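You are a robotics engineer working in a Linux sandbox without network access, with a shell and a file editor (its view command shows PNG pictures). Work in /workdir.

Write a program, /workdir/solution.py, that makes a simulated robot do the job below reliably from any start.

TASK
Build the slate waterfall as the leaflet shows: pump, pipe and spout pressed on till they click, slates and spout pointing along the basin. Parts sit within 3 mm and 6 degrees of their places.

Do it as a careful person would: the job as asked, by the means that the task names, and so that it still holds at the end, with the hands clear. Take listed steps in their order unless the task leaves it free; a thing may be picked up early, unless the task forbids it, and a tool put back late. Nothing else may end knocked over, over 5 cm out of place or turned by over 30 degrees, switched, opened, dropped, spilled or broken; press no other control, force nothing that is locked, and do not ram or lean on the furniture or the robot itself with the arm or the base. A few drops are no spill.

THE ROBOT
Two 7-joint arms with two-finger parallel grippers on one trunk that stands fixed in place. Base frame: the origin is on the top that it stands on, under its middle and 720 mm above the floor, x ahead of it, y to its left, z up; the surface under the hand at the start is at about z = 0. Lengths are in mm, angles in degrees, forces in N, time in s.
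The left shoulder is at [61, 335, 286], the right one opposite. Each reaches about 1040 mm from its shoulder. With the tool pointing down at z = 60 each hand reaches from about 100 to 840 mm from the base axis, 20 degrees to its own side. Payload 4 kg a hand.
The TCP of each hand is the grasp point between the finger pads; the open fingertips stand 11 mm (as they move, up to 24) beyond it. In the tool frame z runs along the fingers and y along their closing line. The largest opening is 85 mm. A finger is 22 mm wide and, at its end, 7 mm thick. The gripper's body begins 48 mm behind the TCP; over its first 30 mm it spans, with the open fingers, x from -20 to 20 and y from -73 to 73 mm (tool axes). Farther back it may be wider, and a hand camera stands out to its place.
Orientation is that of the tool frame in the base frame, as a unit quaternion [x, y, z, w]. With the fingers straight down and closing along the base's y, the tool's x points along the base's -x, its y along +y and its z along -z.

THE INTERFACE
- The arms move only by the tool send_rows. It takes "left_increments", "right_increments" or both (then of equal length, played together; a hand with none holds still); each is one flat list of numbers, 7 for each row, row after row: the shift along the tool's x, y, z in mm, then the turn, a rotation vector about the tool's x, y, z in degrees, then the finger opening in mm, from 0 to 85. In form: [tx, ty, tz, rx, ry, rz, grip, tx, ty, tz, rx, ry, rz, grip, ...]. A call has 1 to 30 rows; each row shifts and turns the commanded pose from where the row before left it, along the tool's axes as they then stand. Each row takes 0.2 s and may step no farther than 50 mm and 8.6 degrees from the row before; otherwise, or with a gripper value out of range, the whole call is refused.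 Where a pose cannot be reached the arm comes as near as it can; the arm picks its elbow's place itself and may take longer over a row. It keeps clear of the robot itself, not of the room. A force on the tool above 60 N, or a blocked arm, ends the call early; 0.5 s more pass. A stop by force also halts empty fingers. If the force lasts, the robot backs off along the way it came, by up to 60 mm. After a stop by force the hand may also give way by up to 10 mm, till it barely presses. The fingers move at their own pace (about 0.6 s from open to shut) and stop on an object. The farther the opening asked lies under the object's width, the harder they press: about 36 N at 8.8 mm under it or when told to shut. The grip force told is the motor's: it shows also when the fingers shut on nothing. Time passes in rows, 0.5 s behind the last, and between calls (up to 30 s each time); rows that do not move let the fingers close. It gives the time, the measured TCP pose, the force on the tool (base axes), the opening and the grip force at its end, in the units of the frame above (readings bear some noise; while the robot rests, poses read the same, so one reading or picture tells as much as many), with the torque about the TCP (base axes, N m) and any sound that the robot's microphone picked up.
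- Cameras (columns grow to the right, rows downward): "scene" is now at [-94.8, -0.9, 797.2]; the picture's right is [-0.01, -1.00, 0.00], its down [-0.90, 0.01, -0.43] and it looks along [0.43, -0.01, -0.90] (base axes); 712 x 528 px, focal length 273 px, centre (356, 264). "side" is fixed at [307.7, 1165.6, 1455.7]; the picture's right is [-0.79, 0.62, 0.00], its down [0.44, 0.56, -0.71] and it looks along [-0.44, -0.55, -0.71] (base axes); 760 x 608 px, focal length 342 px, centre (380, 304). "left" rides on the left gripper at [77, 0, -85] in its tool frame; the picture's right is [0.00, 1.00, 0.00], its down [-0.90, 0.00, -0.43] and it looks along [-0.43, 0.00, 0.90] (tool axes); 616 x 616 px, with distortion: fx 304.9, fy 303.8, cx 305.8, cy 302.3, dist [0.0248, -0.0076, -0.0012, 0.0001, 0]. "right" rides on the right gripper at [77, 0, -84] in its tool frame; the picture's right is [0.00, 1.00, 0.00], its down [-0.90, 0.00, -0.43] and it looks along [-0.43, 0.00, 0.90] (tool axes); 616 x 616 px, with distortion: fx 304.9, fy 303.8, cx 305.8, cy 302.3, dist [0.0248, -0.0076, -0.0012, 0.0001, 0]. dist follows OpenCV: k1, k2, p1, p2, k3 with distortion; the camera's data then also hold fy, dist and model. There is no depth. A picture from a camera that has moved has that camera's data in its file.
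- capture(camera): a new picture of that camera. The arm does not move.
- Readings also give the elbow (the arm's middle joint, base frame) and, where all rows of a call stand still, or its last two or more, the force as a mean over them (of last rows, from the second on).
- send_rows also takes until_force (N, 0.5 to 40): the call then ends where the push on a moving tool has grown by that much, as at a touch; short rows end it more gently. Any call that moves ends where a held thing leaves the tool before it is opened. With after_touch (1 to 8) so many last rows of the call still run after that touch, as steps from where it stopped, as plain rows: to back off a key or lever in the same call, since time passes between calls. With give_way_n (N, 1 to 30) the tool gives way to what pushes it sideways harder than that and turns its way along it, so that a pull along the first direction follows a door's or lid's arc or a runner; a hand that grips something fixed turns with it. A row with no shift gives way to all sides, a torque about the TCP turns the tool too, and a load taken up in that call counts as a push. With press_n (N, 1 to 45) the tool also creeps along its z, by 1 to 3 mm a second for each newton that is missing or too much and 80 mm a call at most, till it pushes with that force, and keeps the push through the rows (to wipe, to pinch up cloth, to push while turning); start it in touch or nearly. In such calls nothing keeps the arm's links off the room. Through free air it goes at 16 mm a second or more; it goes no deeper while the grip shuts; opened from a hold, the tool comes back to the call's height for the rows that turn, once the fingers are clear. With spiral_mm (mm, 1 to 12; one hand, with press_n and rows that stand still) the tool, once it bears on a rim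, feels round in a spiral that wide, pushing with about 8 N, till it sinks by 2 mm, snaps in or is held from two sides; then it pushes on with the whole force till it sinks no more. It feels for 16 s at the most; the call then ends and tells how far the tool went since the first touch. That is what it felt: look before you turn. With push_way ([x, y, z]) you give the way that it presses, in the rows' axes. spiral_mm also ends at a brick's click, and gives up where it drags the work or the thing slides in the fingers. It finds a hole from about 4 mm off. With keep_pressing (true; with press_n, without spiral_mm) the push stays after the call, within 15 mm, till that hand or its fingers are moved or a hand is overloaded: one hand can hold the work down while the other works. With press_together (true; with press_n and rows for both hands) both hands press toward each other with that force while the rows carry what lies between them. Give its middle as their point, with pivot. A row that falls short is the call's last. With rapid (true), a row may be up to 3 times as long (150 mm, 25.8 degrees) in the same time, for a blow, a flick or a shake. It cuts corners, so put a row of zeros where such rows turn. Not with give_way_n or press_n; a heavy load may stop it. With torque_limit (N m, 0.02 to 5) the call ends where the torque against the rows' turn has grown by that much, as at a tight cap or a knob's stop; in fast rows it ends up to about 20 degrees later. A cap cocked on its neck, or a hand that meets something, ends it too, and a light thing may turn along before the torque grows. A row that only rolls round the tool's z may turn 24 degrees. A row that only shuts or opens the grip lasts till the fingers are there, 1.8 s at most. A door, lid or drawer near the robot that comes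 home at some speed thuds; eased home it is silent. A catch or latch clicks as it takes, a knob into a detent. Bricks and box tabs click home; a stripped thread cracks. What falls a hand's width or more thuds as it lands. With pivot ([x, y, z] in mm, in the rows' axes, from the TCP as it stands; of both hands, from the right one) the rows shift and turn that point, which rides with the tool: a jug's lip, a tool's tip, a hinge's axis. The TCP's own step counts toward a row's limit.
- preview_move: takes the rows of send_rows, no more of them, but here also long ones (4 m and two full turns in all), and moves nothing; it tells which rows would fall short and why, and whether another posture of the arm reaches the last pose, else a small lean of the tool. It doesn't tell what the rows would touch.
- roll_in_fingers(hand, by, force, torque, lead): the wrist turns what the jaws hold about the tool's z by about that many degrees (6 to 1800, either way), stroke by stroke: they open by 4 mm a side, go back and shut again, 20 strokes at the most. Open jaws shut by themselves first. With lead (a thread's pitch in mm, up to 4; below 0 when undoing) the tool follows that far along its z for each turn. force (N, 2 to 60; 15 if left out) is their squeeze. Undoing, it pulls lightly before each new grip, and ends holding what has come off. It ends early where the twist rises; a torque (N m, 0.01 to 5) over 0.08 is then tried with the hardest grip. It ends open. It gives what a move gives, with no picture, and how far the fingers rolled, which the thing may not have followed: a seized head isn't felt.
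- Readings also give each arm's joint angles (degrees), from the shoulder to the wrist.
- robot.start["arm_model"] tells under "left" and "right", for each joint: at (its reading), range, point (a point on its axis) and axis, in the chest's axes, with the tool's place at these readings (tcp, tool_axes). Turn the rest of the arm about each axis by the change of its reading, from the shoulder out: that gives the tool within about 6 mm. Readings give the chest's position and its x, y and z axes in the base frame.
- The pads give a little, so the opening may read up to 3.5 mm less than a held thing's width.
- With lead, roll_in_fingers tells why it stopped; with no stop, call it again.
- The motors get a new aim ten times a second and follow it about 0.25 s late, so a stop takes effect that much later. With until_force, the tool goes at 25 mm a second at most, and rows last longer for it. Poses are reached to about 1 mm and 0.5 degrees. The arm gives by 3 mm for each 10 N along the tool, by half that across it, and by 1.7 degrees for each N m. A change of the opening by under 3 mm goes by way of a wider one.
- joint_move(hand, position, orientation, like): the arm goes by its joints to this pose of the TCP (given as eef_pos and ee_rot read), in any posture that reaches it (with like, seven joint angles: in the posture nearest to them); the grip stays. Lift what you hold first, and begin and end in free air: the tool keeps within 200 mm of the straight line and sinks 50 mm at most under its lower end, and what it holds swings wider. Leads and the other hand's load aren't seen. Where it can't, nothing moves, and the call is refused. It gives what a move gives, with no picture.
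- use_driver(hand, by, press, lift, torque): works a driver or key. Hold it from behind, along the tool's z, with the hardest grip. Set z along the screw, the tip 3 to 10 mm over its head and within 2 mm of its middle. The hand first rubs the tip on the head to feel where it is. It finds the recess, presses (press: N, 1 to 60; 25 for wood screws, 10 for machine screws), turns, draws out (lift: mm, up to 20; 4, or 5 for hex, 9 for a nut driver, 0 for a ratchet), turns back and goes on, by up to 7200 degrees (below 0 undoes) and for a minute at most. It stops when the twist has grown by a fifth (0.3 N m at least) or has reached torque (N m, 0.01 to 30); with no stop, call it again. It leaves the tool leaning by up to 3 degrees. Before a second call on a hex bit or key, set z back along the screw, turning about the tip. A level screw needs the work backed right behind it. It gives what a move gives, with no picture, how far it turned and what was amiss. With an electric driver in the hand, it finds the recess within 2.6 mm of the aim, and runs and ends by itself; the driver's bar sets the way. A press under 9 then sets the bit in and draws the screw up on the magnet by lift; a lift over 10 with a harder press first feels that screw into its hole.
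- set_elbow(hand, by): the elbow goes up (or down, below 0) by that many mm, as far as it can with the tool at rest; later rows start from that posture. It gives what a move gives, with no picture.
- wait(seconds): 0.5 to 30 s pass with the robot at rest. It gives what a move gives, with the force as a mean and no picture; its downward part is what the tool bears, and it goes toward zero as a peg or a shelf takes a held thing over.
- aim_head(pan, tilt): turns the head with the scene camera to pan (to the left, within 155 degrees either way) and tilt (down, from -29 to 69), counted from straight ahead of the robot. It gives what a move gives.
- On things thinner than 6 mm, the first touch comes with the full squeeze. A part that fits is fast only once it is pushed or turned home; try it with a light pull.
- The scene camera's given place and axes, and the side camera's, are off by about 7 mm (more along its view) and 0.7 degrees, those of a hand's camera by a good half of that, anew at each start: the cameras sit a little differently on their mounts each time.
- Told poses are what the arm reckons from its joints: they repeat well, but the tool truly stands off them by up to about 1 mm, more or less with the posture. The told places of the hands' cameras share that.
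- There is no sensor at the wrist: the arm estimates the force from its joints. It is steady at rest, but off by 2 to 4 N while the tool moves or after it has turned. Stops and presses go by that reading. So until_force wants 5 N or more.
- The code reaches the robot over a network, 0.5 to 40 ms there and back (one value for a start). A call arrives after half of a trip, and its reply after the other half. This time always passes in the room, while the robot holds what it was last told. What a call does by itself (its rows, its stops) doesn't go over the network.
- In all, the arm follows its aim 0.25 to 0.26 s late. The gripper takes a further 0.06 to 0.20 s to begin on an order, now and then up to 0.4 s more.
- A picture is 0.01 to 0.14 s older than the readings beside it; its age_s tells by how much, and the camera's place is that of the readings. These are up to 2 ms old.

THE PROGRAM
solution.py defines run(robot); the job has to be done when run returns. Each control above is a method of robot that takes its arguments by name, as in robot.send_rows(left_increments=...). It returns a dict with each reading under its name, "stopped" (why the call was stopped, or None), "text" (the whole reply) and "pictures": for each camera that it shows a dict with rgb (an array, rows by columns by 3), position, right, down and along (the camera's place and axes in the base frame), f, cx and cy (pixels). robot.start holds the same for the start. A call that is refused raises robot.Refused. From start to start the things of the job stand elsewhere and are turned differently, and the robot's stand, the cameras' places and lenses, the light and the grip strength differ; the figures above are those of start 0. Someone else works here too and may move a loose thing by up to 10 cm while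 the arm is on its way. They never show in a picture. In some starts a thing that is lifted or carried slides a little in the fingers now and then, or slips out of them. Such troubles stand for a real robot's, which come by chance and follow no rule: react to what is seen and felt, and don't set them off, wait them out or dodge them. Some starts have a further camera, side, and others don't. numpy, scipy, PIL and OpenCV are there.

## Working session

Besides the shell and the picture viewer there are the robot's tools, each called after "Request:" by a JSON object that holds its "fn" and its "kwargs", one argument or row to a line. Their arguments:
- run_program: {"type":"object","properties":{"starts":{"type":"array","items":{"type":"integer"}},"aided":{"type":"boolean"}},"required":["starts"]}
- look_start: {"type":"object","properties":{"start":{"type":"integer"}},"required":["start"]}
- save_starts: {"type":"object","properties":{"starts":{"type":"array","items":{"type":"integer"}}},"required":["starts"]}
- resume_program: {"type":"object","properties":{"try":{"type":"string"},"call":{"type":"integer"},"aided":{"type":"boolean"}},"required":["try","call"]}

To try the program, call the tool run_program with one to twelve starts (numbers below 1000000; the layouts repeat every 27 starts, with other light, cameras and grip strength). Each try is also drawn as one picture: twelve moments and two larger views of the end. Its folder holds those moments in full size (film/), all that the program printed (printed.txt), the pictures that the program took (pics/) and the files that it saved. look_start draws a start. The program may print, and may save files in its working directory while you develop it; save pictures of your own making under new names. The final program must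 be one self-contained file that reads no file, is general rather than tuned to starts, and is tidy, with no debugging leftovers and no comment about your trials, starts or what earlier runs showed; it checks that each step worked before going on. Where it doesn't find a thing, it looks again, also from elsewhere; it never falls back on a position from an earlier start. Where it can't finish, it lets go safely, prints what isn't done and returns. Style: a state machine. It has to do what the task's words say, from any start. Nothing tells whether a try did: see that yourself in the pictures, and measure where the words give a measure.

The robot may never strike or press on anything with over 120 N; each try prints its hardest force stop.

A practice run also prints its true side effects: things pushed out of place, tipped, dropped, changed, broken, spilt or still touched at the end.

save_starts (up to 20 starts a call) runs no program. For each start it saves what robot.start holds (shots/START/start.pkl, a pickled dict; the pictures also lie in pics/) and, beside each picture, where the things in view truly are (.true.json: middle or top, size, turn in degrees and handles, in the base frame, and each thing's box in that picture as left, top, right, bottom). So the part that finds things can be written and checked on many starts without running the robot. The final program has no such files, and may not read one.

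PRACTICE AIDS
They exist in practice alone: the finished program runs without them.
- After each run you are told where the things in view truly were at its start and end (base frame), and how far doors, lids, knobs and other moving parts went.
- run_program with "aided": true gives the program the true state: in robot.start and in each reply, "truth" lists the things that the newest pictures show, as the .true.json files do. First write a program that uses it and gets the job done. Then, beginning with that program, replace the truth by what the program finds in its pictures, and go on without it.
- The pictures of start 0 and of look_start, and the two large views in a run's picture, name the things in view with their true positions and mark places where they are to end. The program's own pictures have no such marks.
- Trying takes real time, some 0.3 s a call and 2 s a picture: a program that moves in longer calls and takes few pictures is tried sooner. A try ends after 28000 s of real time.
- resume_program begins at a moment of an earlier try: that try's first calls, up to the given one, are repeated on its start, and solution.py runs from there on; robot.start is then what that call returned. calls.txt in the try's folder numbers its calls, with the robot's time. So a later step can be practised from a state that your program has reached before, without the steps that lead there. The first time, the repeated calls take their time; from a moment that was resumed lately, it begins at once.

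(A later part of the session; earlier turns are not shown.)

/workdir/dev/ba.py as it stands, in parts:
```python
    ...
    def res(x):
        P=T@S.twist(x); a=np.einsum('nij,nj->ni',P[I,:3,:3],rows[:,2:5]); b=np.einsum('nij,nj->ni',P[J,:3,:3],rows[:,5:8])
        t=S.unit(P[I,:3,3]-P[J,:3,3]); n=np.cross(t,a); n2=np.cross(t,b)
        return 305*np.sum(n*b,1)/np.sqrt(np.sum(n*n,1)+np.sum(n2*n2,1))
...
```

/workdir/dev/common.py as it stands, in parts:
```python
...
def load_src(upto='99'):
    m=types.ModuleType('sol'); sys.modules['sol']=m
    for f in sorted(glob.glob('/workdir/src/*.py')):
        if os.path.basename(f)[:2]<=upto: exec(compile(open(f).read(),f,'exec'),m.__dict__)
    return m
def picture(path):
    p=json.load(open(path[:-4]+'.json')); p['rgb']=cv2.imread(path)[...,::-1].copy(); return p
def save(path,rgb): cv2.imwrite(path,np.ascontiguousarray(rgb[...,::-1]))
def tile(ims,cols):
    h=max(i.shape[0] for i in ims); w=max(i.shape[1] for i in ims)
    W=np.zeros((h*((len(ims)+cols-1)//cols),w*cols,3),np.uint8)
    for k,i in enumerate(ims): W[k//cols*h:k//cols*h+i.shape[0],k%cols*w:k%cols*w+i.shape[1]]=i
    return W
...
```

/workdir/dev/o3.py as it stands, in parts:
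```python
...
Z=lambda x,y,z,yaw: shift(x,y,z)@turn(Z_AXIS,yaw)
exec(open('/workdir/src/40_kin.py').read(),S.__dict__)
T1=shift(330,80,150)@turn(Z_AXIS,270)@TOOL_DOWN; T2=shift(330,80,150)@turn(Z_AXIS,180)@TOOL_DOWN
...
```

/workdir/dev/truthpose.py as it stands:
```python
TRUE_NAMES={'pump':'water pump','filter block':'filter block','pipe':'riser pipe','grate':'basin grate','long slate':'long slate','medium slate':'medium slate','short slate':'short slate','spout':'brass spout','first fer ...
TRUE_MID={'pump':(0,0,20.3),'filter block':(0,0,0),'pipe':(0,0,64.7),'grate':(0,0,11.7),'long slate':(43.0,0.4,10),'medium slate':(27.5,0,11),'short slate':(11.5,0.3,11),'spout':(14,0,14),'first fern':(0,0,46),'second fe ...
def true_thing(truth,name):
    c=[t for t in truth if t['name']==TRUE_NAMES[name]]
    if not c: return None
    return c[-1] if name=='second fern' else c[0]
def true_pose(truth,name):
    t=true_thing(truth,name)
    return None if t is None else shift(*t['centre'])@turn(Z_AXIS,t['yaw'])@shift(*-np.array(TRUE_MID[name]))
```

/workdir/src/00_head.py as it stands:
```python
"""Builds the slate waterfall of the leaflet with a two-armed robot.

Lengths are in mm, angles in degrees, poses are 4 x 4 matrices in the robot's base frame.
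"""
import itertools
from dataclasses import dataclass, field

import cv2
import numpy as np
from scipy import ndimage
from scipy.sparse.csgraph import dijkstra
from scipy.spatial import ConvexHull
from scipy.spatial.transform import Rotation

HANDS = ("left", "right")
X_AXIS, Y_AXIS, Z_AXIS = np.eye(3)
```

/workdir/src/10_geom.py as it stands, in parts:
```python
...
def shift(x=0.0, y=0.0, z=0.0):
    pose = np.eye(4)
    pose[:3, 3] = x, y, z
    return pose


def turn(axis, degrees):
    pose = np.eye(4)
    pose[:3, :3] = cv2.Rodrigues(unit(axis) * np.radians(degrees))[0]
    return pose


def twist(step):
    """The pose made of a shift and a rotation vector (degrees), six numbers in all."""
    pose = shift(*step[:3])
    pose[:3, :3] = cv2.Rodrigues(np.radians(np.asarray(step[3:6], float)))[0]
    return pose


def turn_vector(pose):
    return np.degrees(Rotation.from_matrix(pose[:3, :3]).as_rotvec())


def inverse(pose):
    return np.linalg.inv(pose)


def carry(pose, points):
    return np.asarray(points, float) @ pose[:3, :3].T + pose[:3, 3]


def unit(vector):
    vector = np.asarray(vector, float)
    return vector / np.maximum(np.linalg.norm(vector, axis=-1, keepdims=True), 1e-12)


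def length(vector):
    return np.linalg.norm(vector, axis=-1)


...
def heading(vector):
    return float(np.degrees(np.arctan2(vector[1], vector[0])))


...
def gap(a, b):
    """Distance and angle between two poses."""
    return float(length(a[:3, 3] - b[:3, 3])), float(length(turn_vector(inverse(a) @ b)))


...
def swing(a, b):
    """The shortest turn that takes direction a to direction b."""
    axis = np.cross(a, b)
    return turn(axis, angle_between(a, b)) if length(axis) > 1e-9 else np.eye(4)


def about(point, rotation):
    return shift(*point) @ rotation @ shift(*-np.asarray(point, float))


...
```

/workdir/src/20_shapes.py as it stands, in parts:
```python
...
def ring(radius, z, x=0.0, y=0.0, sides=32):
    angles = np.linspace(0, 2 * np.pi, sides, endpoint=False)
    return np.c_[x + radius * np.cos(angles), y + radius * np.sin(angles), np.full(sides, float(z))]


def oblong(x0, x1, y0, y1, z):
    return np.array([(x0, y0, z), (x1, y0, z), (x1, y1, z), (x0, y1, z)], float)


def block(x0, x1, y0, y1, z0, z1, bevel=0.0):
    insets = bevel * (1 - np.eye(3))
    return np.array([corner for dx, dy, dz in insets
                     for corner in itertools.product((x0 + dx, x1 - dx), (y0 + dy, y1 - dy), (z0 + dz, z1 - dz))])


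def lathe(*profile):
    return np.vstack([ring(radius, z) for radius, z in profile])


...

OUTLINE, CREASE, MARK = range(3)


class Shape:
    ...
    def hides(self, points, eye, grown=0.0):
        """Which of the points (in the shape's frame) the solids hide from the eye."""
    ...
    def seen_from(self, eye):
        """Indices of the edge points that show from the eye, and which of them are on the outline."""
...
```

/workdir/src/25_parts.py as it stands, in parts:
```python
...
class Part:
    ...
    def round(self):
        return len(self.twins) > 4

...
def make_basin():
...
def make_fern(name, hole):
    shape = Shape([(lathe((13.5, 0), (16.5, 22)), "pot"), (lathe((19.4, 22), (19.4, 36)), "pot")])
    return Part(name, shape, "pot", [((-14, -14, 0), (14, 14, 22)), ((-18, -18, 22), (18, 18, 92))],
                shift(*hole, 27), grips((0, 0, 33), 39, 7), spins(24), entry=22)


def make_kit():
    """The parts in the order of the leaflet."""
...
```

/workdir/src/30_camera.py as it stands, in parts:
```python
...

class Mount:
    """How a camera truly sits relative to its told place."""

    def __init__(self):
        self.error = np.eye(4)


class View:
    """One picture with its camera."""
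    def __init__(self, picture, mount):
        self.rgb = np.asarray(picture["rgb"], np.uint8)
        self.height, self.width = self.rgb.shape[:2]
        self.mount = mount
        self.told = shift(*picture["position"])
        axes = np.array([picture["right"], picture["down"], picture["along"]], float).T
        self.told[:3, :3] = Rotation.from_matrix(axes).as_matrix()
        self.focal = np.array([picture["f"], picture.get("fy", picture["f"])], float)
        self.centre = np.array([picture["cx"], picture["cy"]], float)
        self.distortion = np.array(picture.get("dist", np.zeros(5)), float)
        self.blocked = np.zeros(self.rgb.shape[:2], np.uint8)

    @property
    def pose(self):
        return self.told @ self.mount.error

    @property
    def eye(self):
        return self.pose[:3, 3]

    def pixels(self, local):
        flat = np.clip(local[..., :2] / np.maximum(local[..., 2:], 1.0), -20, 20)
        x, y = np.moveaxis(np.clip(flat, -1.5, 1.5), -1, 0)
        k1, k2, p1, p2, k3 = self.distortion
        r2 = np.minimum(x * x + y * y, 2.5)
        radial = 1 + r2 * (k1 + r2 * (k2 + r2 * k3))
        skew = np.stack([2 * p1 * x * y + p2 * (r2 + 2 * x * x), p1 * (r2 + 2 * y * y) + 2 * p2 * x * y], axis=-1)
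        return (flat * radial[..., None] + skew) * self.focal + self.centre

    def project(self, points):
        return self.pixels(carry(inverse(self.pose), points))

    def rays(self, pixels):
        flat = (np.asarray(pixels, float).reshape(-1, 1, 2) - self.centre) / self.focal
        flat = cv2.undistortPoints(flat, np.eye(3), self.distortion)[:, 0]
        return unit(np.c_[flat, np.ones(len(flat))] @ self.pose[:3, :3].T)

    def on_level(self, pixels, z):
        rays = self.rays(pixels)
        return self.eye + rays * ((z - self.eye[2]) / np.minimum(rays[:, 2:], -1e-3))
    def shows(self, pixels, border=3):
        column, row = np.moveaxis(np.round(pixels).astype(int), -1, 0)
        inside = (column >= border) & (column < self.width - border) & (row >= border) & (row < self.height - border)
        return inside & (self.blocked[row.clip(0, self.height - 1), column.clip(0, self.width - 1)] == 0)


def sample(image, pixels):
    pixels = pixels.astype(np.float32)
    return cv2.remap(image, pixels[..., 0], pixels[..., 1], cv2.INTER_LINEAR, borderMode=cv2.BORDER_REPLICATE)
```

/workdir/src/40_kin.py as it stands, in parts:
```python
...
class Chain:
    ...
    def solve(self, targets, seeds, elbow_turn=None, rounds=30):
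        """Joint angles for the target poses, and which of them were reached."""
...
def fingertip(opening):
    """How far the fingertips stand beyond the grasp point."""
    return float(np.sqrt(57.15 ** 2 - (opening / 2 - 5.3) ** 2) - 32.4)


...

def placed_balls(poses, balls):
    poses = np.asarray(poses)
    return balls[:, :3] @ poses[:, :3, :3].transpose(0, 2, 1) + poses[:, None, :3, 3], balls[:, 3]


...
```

View /tmp/a.png

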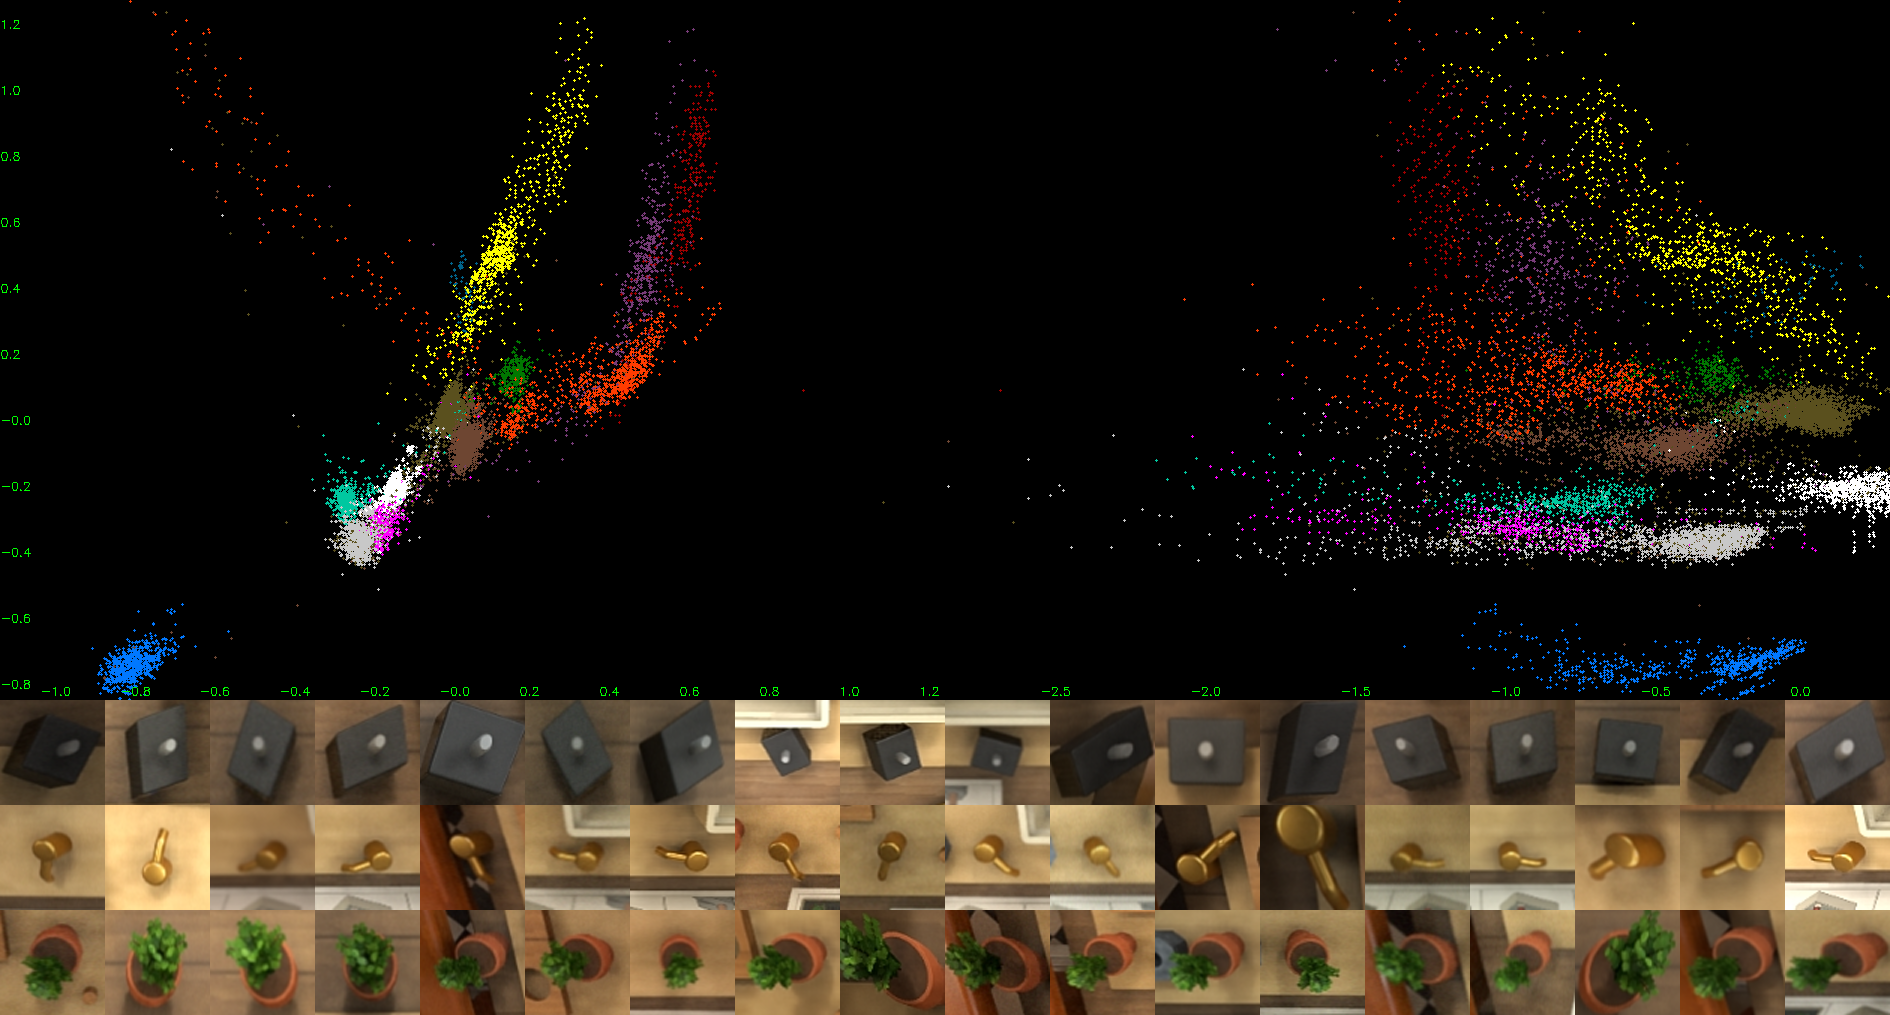

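```bash
cd /workdir && python3 - <<'E'
s=open('src/30_camera.py').read()
s=s.replace('''class Mount:
    """How a camera truly sits relative to its told place."""

    def __init__(self):
        self.error = np.eye(4)
''','''# Colours relative to the board's, as log(red / green), log(green / blue) and log(green): mean and spread.
PALETTE = (("board", (0.00, 0.01, -0.1), (0.03, 0.05, 0.35)),
           ("bench", (0.035, -0.08, -0.6), (0.03, 0.045, 0.42)),
           ("rack", (0.17, 0.16, -0.4), (0.045, 0.06, 0.35)),
           ("table", (0.49, 0.50, -0.85), (0.05, 0.17, 0.35)),
           ("basin", (-0.14, -0.19, 0.0), (0.035, 0.06, 0.35)),
           ("basin", (-0.09, -0.10, -0.35), (0.025, 0.06, 0.3)),
           ("grate", (-0.26, -0.24, -0.8), (0.03, 0.05, 0.5)),
           ("slate", (-0.235, -0.37, -0.45), (0.035, 0.045, 0.35)),
           ("slate", (-0.21, -0.31, -1.2), (0.05, 0.09, 0.5)),
           ("pump", (-0.17, -0.32, -1.2), (0.04, 0.06, 0.4)),
           ("pump", (-0.07, -0.13, -2.0), (0.08, 0.15, 0.42)),
           ("filter", (-0.80, -0.70, -0.5), (0.15, 0.15, 0.6)),
           ("brass", (0.03, 0.32, 0.0), (0.06, 0.11, 0.3)),
           ("brass", (0.12, 0.52, -0.4), (0.05, 0.13, 0.45)),
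           ("brass", (0.25, 0.95, -0.8), (0.08, 0.3, 0.5)),
           ("pot", (0.44, 0.15, -0.9), (0.09, 0.09, 0.5)),
           ("pot", (0.18, 0.02, -1.2), (0.05, 0.07, 0.4)),
           ("pipe", (0.60, 0.75, -1.2), (0.07, 0.25, 0.5)),
           ("pipe", (0.47, 0.38, -0.6), (0.1, 0.17, 0.45)),
           ("leaf", (-0.50, 0.75, -0.8), (0.17, 0.4, 0.7)))
BOARD_COLOUR = np.log([195.0, 158.0, 108.0])
TO_TONES = np.array([[1, 0, 0], [-1, 1, 1], [0, -1, 0]], np.float32)


class Mount:
    """How a camera truly sits relative to its told place, and how it renders the board's colour."""

    def __init__(self):
        self.error = np.eye(4)
        self.white = BOARD_COLOUR
''')
s=s.replace('''        self.blocked = np.zeros(self.rgb.shape[:2], np.uint8)
''','''        self.blocked = np.zeros(self.rgb.shape[:2], np.uint8)
        self.shares = None

    def log_colours(self):
        return np.log(cv2.GaussianBlur(self.rgb.astype(np.float32), (0, 0), 0.7) + 4)

    def share(self, colour):
        """For each pixel, how likely it is to show that colour, from 0 to 255."""
        if self.shares is None:
            logs = self.log_colours()
            tones = np.moveaxis((logs - self.mount.white.astype(np.float32)) @ TO_TONES, -1, 0).copy()
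            red, green, blue = np.moveaxis(1.5 * np.exp(-2 * logs), -1, 0)
            grain, likelihood = (red + green, green + blue, green), {}
            for name, means, spreads in PALETTE:
                variances = [noise + spread ** 2 for noise, spread in zip(grain, spreads)]
                distance = sum((tone - mean) ** 2 / variance for tone, mean, variance in zip(tones, means, variances))
                density = (1 + distance / 10) ** -6.5 / np.sqrt(variances[0] * variances[1] * variances[2])
                likelihood[name] = likelihood.get(name, 0) + density
            total = sum(likelihood.values()) + 0.02
            self.shares = {name: (255 * density / total).astype(np.uint8) for name, density in likelihood.items()}
        return self.shares[colour]

    def cover(self, corners, border=2):
        """Marks the part of the picture that a convex body in front of everything else takes up."""
        local = carry(inverse(self.pose), corners)
        outline = cv2.convexHull(self.pixels(local).round().astype(np.int32))
        cv2.fillConvexPoly(self.blocked, outline, 1)
        cv2.polylines(self.blocked, [outline], True, 1, 2 * border + 1)
''')
open('src/30_camera.py','w').write(s)
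s=open('src/20_shapes.py').read()
s=s.rstrip()+'''

    @cached_property
    def outlines(self):
        """For each of SIGHT_LINES: points just inside, well inside and just outside the outline, and their solids."""
        centres = np.array([corners.mean(axis=0) for corners, _ in self.solids])
        probes, solids = [], []
        for sight in SIGHT_LINES:
            index, outline = self.seen_from(self.middle + 300 * sight)
            index = index[outline]
            across = np.cross(self.tangents[index], sight)
            reach = np.cumsum(self.spans[index] * length(across))
            chosen = np.searchsorted(reach, (np.arange(36) + 0.5) / 36 * reach[-1])
            index, across = index[chosen], unit(across[chosen])
            across *= np.sign(np.sum(across * self.outward[index], axis=1))[:, None]
            points = self.points[index]
            probes.append([points - 2 * across, (points + centres[self.solid_of[index]]) / 2, points + 3 * across])
            solids.append(self.solid_of[index])
        return np.array(probes, np.float32), np.array(solids)


'''
s=s.replace('''OUTLINE, CREASE, MARK = range(3)
''','''def sphere_points(count):
    z, angle = np.linspace(-1, 1, count + 2)[1:-1], np.arange(count) * np.pi * (3 - np.sqrt(5))
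    return np.c_[np.sqrt(1 - z * z) * np.cos(angle), np.sqrt(1 - z * z) * np.sin(angle), z]


SIGHT_LINES = sphere_points(240)
OUTLINE, CREASE, MARK = range(3)
''')
open('src/20_shapes.py','w').write(s)
s=open('src/00_head.py').read()
s=s.replace('import dataclass, field\n','import dataclass, field\nfrom functools import cached_property\n')
open('src/00_head.py','w').write(s)
s=open('src/25_parts.py').read()
s=s.replace('''(lathe((19.4, 22), (19.4, 36)), "pot")])''','''(lathe((19.4, 22), (19.4, 36)), "pot"),
                   (np.vstack([ring(radius, z, sides=8) for radius, z in ((8, 48), (17, 70), (6, 91))]), "leaf")],
                  marks=[ring(16.5, 36)])''')
open('src/25_parts.py','w').write(s)
s=open('src/40_kin.py').read()
s=s.replace('''def placed_balls(''','''def hand_solids(opening):
    """The corners of the convex pieces of the gripper that its own camera sees, in the tool frame."""
    tip, inner = fingertip(opening), opening / 2
    knuckle = block(-19, 19, inner + 3, inner + 33, tip - 58, tip - 42)
    finger = [block(-11, 11, inner, inner + 8, tip - 38, tip), block(-8, 8, inner + 2, inner + 14, tip - 45, tip - 6),
              np.vstack([knuckle, block(-14, 14, inner + 2, inner + 20, tip - 45, tip - 37), block(-20, 20, 6, 75, -85, -75)])]
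    return finger + [piece * [1, -1, 1] for piece in finger] + [np.vstack([oblong(-15, 15, -22, 22, -48), oblong(-32, 32, -35, 35, -84)])]


def placed_balls(''')
open('src/40_kin.py','w').write(s)
E
cat > src/35_fit.py <<'E'
# ---------------------------------------------------------------- fitting shapes to pictures

@dataclass
class Matches:
    """Edge points of a shape in one picture, each with the picture's edge nearest to it."""
    local: np.ndarray           # the points in the camera's frame
    slope: np.ndarray           # pixels that a point moves across its edge for each mm along the camera's axes
    offset: np.ndarray          # pixels from the point to the picture's edge
    quality: np.ndarray
    weight: np.ndarray

    def trust(self, tolerance):
        return self.weight * self.quality * np.clip(1 - (self.offset / tolerance) ** 2, 0, 1) ** 2

    def jacobian(self, frame):
        """Change of the points' places with a small twist of the shape in a frame (given in the camera's)."""
        slope, points = self.slope @ frame[:3, :3], carry(inverse(frame), self.local)
        return np.c_[slope, np.radians(np.cross(points, slope))]


@dataclass
class Fit:
    pose: np.ndarray
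    score: float                # the share of the expected edges that the pictures show
    extent: float               # how many pixels of edge were expected


def match_edges(shape, pose, view, reach, others=()):
    """Looks for the shape's edges within `reach` pixels of where the pose puts them."""
    relative = inverse(view.pose) @ pose
    index, outline = shape.seen_from(inverse(relative)[:3, 3])
    local = carry(relative, shape.points[index])
    colours = np.array([colour for _, colour in shape.solids])[shape.solid_of[index]]
    keep = view.shows(view.pixels(local)) & (local[:, 2] > 25) & (colours != "leaf")
    for other, other_pose in others:
        into = inverse(other_pose) @ view.pose
        keep[keep] = ~other.hides(carry(into, local[keep]), into[:3, 3], 0.7)
    if keep.sum() < 3:
        return None
    index, outline, local, colours = index[keep], outline[keep], local[keep], colours[keep]
    pixels = view.pixels(local)
    motion = np.stack([view.pixels(local + 0.1 * axis) - pixels for axis in np.eye(3)], axis=-1) / 0.1
    along = np.einsum("nij,nj->ni", motion, shape.tangents[index] @ relative[:3, :3].T)
    across = unit(along[:, ::-1] * [1, -1])
    across *= np.sign(np.einsum("ni,nij,nj->n", across, motion, shape.outward[index] @ relative[:3, :3].T))[:, None]

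    steps = np.arange(-reach - 3, reach + 3.1, 0.5)
    spots = pixels[:, None] + steps[:, None] * across[:, None]
    profile = np.mean([sample(view.rgb, spots + side * unit(along)[:, None]) for side in (-1.2, 0, 1.2)], axis=0)
    change = ndimage.gaussian_filter1d(profile, 1.4, axis=1, order=1) * 2
    steep = length(change)
    contrast = length(change / (ndimage.uniform_filter1d(profile, 7, axis=1) + 20))
    quality = contrast ** 2 / (contrast ** 2 + 0.05 ** 2)
    share = np.zeros_like(steep)
    for colour in set(colours):
        share[colours == colour] = sample(view.share(colour), spots[colours == colour]) / 255
    inside, outside = np.roll(share, 4, axis=1), np.roll(share, -5, axis=1)
    own = np.clip(2.5 * np.maximum(inside, np.roll(share, 6, axis=1)), 0, 1)
    quality *= 0.35 + 0.65 * own
    merit = quality * np.sqrt(contrast) * (1 - 0.6 * outside * outline[:, None]) * np.exp(-(steps / reach) ** 2)
    merit *= (steep >= np.roll(steep, 1, axis=1)) & (steep > np.roll(steep, -1, axis=1)) & (np.abs(steps) <= reach)
    rows, best = np.arange(len(index)), merit.argmax(axis=1)
    before, peak, after = (steep[rows, best + k] for k in (-1, 0, 1))
    offset = steps[best] + 0.25 * np.clip((after - before) / np.maximum(2 * peak - before - after, 1e-6), -1, 1)
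    return Matches(local, np.einsum("ni,nij->nj", across, motion), offset, quality[rows, best] * (merit[rows, best] > 0),
                   shape.spans[index] * length(along))


def fit_edges(shape, pose, views, reaches=(6, 4, 3, 2, 2), others=(), frame=None, spread=(30,) * 6, expected=None):
    """Moves the pose till the shape's edges lie on those of the pictures.

    It is held to the expected pose (or the given one) by `spread`: mm along and degrees about the frame's axes.
    """
    frame = shift(*carry(pose, shape.middle)) if frame is None else frame
    expected = pose if expected is None else expected
    stiffness = np.diag(np.asarray(spread, float) ** -2.0)
    for reach in (*reaches, None):
        found = [(view, match_edges(shape, pose, view, reach or 2, others)) for view in views]
        found = [(view, matches) for view, matches in found if matches is not None]
        if reach is None or not found:
            extent = sum(matches.weight.sum() for _, matches in found)
            return Fit(pose, sum(matches.trust(2.5).sum() for _, matches in found) / max(extent, 1), extent)
        jacobian = np.vstack([matches.jacobian(inverse(view.pose) @ frame) for view, matches in found])
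        offset = np.concatenate([matches.offset for _, matches in found])
        weight = np.concatenate([matches.weight * matches.quality for _, matches in found])
        drift = inverse(frame) @ pose @ inverse(expected) @ frame
        step = robust_step(jacobian, offset, weight, reach, stiffness, np.r_[drift[:3, 3], turn_vector(drift)])
        pose = frame @ twist(step) @ inverse(frame) @ pose


def robust_step(jacobian, offset, weight, reach, stiffness, drift):
    """The step that best explains the offsets, with stray ones left out."""
    step = np.zeros(len(drift))
    for scale in np.geomspace(reach, max(0.5, reach / 5), 5):
        trust = 0.3 * weight / (1 + ((offset - jacobian @ step) / scale) ** 2) ** 1.5
        step = np.linalg.solve(jacobian.T * trust @ jacobian + stiffness, jacobian.T @ (trust * offset) - stiffness @ drift)
    return step


def calibrate(shape, pose, views, mount, others=(), reaches=(4, 3, 2, 2)):
    """Fits a level shape and the mount of the camera together; gives the shape's pose."""
    stiffness = np.diag(np.array([50, 50, 50, 0.05, 0.05, 20, 6, 6, 12, 1, 1, 1]) ** -2.0)
    for reach in reaches:
        frame = shift(*carry(pose, shape.middle))
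        found = [(view, match_edges(shape, pose, view, reach, others)) for view in views]
        found = [(view, matches) for view, matches in found if matches is not None]
        jacobian = np.vstack([np.c_[matches.jacobian(inverse(view.pose) @ frame), -matches.jacobian(np.eye(4))]
                              for view, matches in found])
        offset = np.concatenate([matches.offset for _, matches in found])
        weight = np.concatenate([matches.weight * matches.quality for _, matches in found])
        drift = np.r_[0, 0, 0, turn_vector(swing(Z_AXIS, pose[:3, 2])), mount.error[:3, 3], turn_vector(mount.error)]
        step = robust_step(jacobian, offset, weight / 20, 2 * reach, stiffness, drift)
        pose = frame @ twist(step[:6]) @ inverse(frame) @ pose
        mount.error = mount.error @ twist(step[6:])
    return pose


class Silhouettes:
    """Scores poses of a shape by how well its colours fill its outline in the pictures, and nothing beyond it."""

    def __init__(self, shape, views, blur):
        self.shape, self.views, self.maps = shape, views, []
        for view in views:
            maps = np.array([view.share(colour) for _, colour in shape.solids], np.float32) / 255
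            maps = np.minimum(1.6 * np.concatenate([maps, maps.max(axis=0, keepdims=True)]), 1)
            maps[:, view.blocked > 0] = 0.3
            maps = np.array([cv2.GaussianBlur(layer, (0, 0), blur) for layer in maps])
            maps[:, [0, -1]] = maps[:, :, [0, -1]] = 0.3
            self.maps.append(maps)

    def score(self, poses):
        probes, solids = self.shape.outlines
        total = np.zeros(len(poses))
        for view, maps in zip(self.views, self.maps):
            relative = (inverse(view.pose) @ poses).astype(np.float32)
            eye = -np.einsum("nji,nj->ni", relative[:, :3, :3], relative[:, :3, 3])
            sight = ((eye - self.shape.middle) @ SIGHT_LINES.T).argmax(axis=1)
            local = probes[sight].reshape(len(poses), -1, 3) @ relative[:, :3, :3].transpose(0, 2, 1)
            pixels = view.pixels(local + relative[:, None, :3, 3]).round().astype(int).reshape(len(poses), 3, -1, 2)
            column, row = pixels[..., 0].clip(0, view.width - 1), pixels[..., 1].clip(0, view.height - 1)
            inside = maps[solids[sight][:, None], row[:, :2], column[:, :2]].mean(axis=(1, 2))
            total += inside - maps[-1, row[:, 2], column[:, 2]].mean(axis=1)
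        return total / len(self.views)


def search_poses(shape, views, point, turns, scatter, rng, keep=5):
    """Likely poses of the shape with its middle near the point, beginning from the given turns."""
    def poses_of(rotations, middles):
        poses = np.tile(np.eye(4), (len(middles), 1, 1))
        poses[:, :3, :3], poses[:, :3, 3] = rotations, middles - rotations @ shape.middle
        return poses

    coarse, fine = Silhouettes(shape, views, 3.5), Silhouettes(shape, views, 1.2)
    rotations, middles = np.array(turns)[:, :3, :3], np.tile(point, (len(turns), 1))
    stages = [(coarse, scatter, 3, 96), (coarse, scatter / 2, 6, 64), (coarse, 5, 9, 48), (coarse, 4, 9, 32),
              (coarse, 3, 7, 24), (fine, 2, 6, 24), (fine, 2, 5, 20), (fine, 1.2, 3, 16), (fine, 0.8, 2, 16)]
    for silhouettes, step, angle, survivors in stages:
        count = len(middles)
        brood = max(12, 1000 // count)
        vary = (np.arange(count * brood) % brood > 0)[:, None]
        wobble = Rotation.from_rotvec(rng.normal(0, angle, (count * brood, 3)) * vary, degrees=True).as_matrix()
        rotations = wobble @ np.repeat(rotations, brood, axis=0)
        middles = np.repeat(middles, brood, axis=0) + rng.normal(0, step, (count * brood, 3)) * vary * [1, 1, 0.7]
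        scores = silhouettes.score(poses_of(rotations, middles))
        best = np.arange(count) * brood + scores.reshape(count, brood).argmax(axis=1)
        best = best[np.argsort(-scores[best])[:survivors]]
        rotations, middles = rotations[best], middles[best]
    distinct = []
    for pose in poses_of(rotations, middles):
        if all(gap(pose, other)[1] > 20 for other in distinct):
            distinct.append(pose)
    return distinct[:keep], fine


E
cat >> dev/common.py <<'E'
def overlay(S,v,items,zoom=3,size=130,others=(),centre=None,gamma=0.7):
    sh,pose=items[0]
    c=v.project(S.carry(pose,sh.middle)) if centre is None else np.array(centre,float)
    A=np.array([[zoom,0,size*zoom/2-zoom*c[0]],[0,zoom,size*zoom/2-zoom*c[1]]])
    rgb=(255*(v.rgb/255)**gamma).astype(np.uint8); rgb[v.blocked>0,2]=160
    im=cv2.warpAffine(rgb,A,(int(size*zoom),)*2,flags=cv2.INTER_CUBIC)
    for sh,pose in items:
        m=S.match_edges(sh,pose,v,2,[o for o in others if o[0] is not sh])
        if m is None: continue
        for p,t in zip(v.pixels(m.local),m.trust(2.5)/np.maximum(m.weight,1e-9)):
            cv2.circle(im,tuple(((A[:,:2]@p+A[:,2])*8).astype(int)),7,(0,255,0) if t>0.5 else (255,0,0),-1,cv2.LINE_AA,3)
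    return im
CAM={'left':(77,0,-85),'right':(77,0,-84)}
def handview(S,f,mount,width=85):
    v=S.View(picture(f),mount)
    C=S.shift(77,0,-84.5); C[:3,:3]=np.array([[0,1,0],[-0.9026,0,-0.4305],[-0.4305,0,0.9026]]).T
    v.tool=v.told@S.inverse(C)
    for c in S.hand_solids(width): v.cover(S.carry(v.tool,c))
    return v
E
cd dev; cat > g1.py <<'E'
from common import *
S=load_src('40'); from sol import *
exec(open('truthpose.py').read())
M={h:Mount() for h in HANDS}
for h,x in pickle.load(open('mount1.pkl','rb')).items(): M[h].error=twist(x)
def V(r,n): 
    f=glob.glob(f'/workdir/runs/00{r}_start1/pics/{n:03d}_*.png')[0]; return handview(S,f,M['left' if 'left' in f else 'right'])
truth=json.load(open('/workdir/shots/1/pics/000_scene.true.json'))['things']
for h,v in (('left',V(4,12)),('right',V(4,58))):
    px=v.project(np.random.default_rng(0).uniform([220,-120,10],[480,20,10],(500,3))); px=px[v.shows(px)].astype(int); M[h].white=np.median(v.log_colours()[px[:,1],px[:,0]],0)
kit={p.name:p for p in make_kit()+[make_basin()]}
VW={'basin':[(4,12),(4,14),(4,17),(5,6),(5,9),(5,12),(5,15)],'grate':[(4,32),(4,34),(5,17),(5,20),(5,23),(5,25)],'pump':[(5,30),(5,34),(4,39),(5,9)],'filter block':[(5,36),(5,17),(4,39),(5,9)],'pipe':[(5,28),(4,39),(5,25),(5,17)],
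'long slate':[(4,58),(4,60),(5,56),(5,58)],'medium slate':[(5,74),(5,76),(5,79),(5,81)],'short slate':[(5,84),(5,86),(5,90),(4,89)],'spout':[(5,61),(5,63),(5,67),(4,62),(5,56)],'first fern':[(5,69),(5,72),(5,56),(5,79)]}
VW={k:[V(*a) for a in L] for k,L in VW.items()}
POSE={}
def show(T): return T[:3,3].round(2),turn_vector(swing(Z_AXIS,T[:3,2]))[:2].round(2),round(heading(T[:3,0]),2)
for k,views in VW.items():
    t=time.time(); T=true_pose(truth,k)
    if k=='medium slate': T=T@about((27,0,11),turn([0.26,1,0],9))
    f=fit_edges(kit[k].shape,T,views); POSE[k]=f.pose
    if __name__=='__main__': print(k,show(f.pose),'true',T[:3,3].round(1),round(f.score,2),round(f.extent),round(time.time()-t,2))
if __name__=='__main__':
    ims=[overlay(S,v,[(kit[k].shape,POSE[k])],*((0.95,400) if k in('basin','grate') else (1.52,250) if k in ('long slate','pipe') else (2.375,160))) for k in VW for v in VW[k][:2]]
    save('/tmp/a.png',tile(ims,5))
E
python3 g1.py
```

```text
basin (array([346.61, 108.89,   9.49]), array([-0.03,  0.05]), -89.94) true [347. 110.  10.] 0.65 19041 0.94
grate (array([401.41, 344.37,   9.4 ]), array([-0.87,  0.3 ]), -89.91) true [402.  345.   10.3] 0.83 21539 0.77
pump (array([ 1.7609e+02,  3.1307e+02, -6.0000e-02]), array([0.61, 0.29]), -164.18) true [ 1.77e+02  3.14e+02 -3.00e-01] 0.67 1465 0.44
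filter block (array([247.02, 325.52,  25.75]), array([0.05, 0.37]), -55.8) true [248. 327.  27.] 0.91 1498 0.44
pipe (array([271.21, 414.25,   9.03]), array([0.18, 0.16]), -108.91) true [272.  415.   10.3] 0.84 1203 0.45
long slate (array([ 262.56, -161.63,    8.37]), array([-0.81, -0.57]), -90.16) true [ 262.6 -162.    10. ] 0.77 4018 0.47
medium slate (array([ 215.93, -377.98,    9.94]), array([-1.48, -8.06]), 165.07) true [ 215.8 -376.8   11.2] 0.63 3742 0.46
short slate (array([ 435.74, -401.27,    7.85]), array([-0.4 , -0.06]), 83.06) true [ 435.9 -399.5   10. ] 0.57 3124 0.45
spout (array([ 356.4 , -265.25,    8.3 ]), array([0.92, 1.13]), 164.87) true [ 356.5 -263.9   10. ] 0.71 1703 0.56
first fern (array([ 170.02, -128.12,    2.45]), array([0.24, 0.1 ]), 176.14) true [ 170. -127.    0.] 0.73 1450 0.45
```

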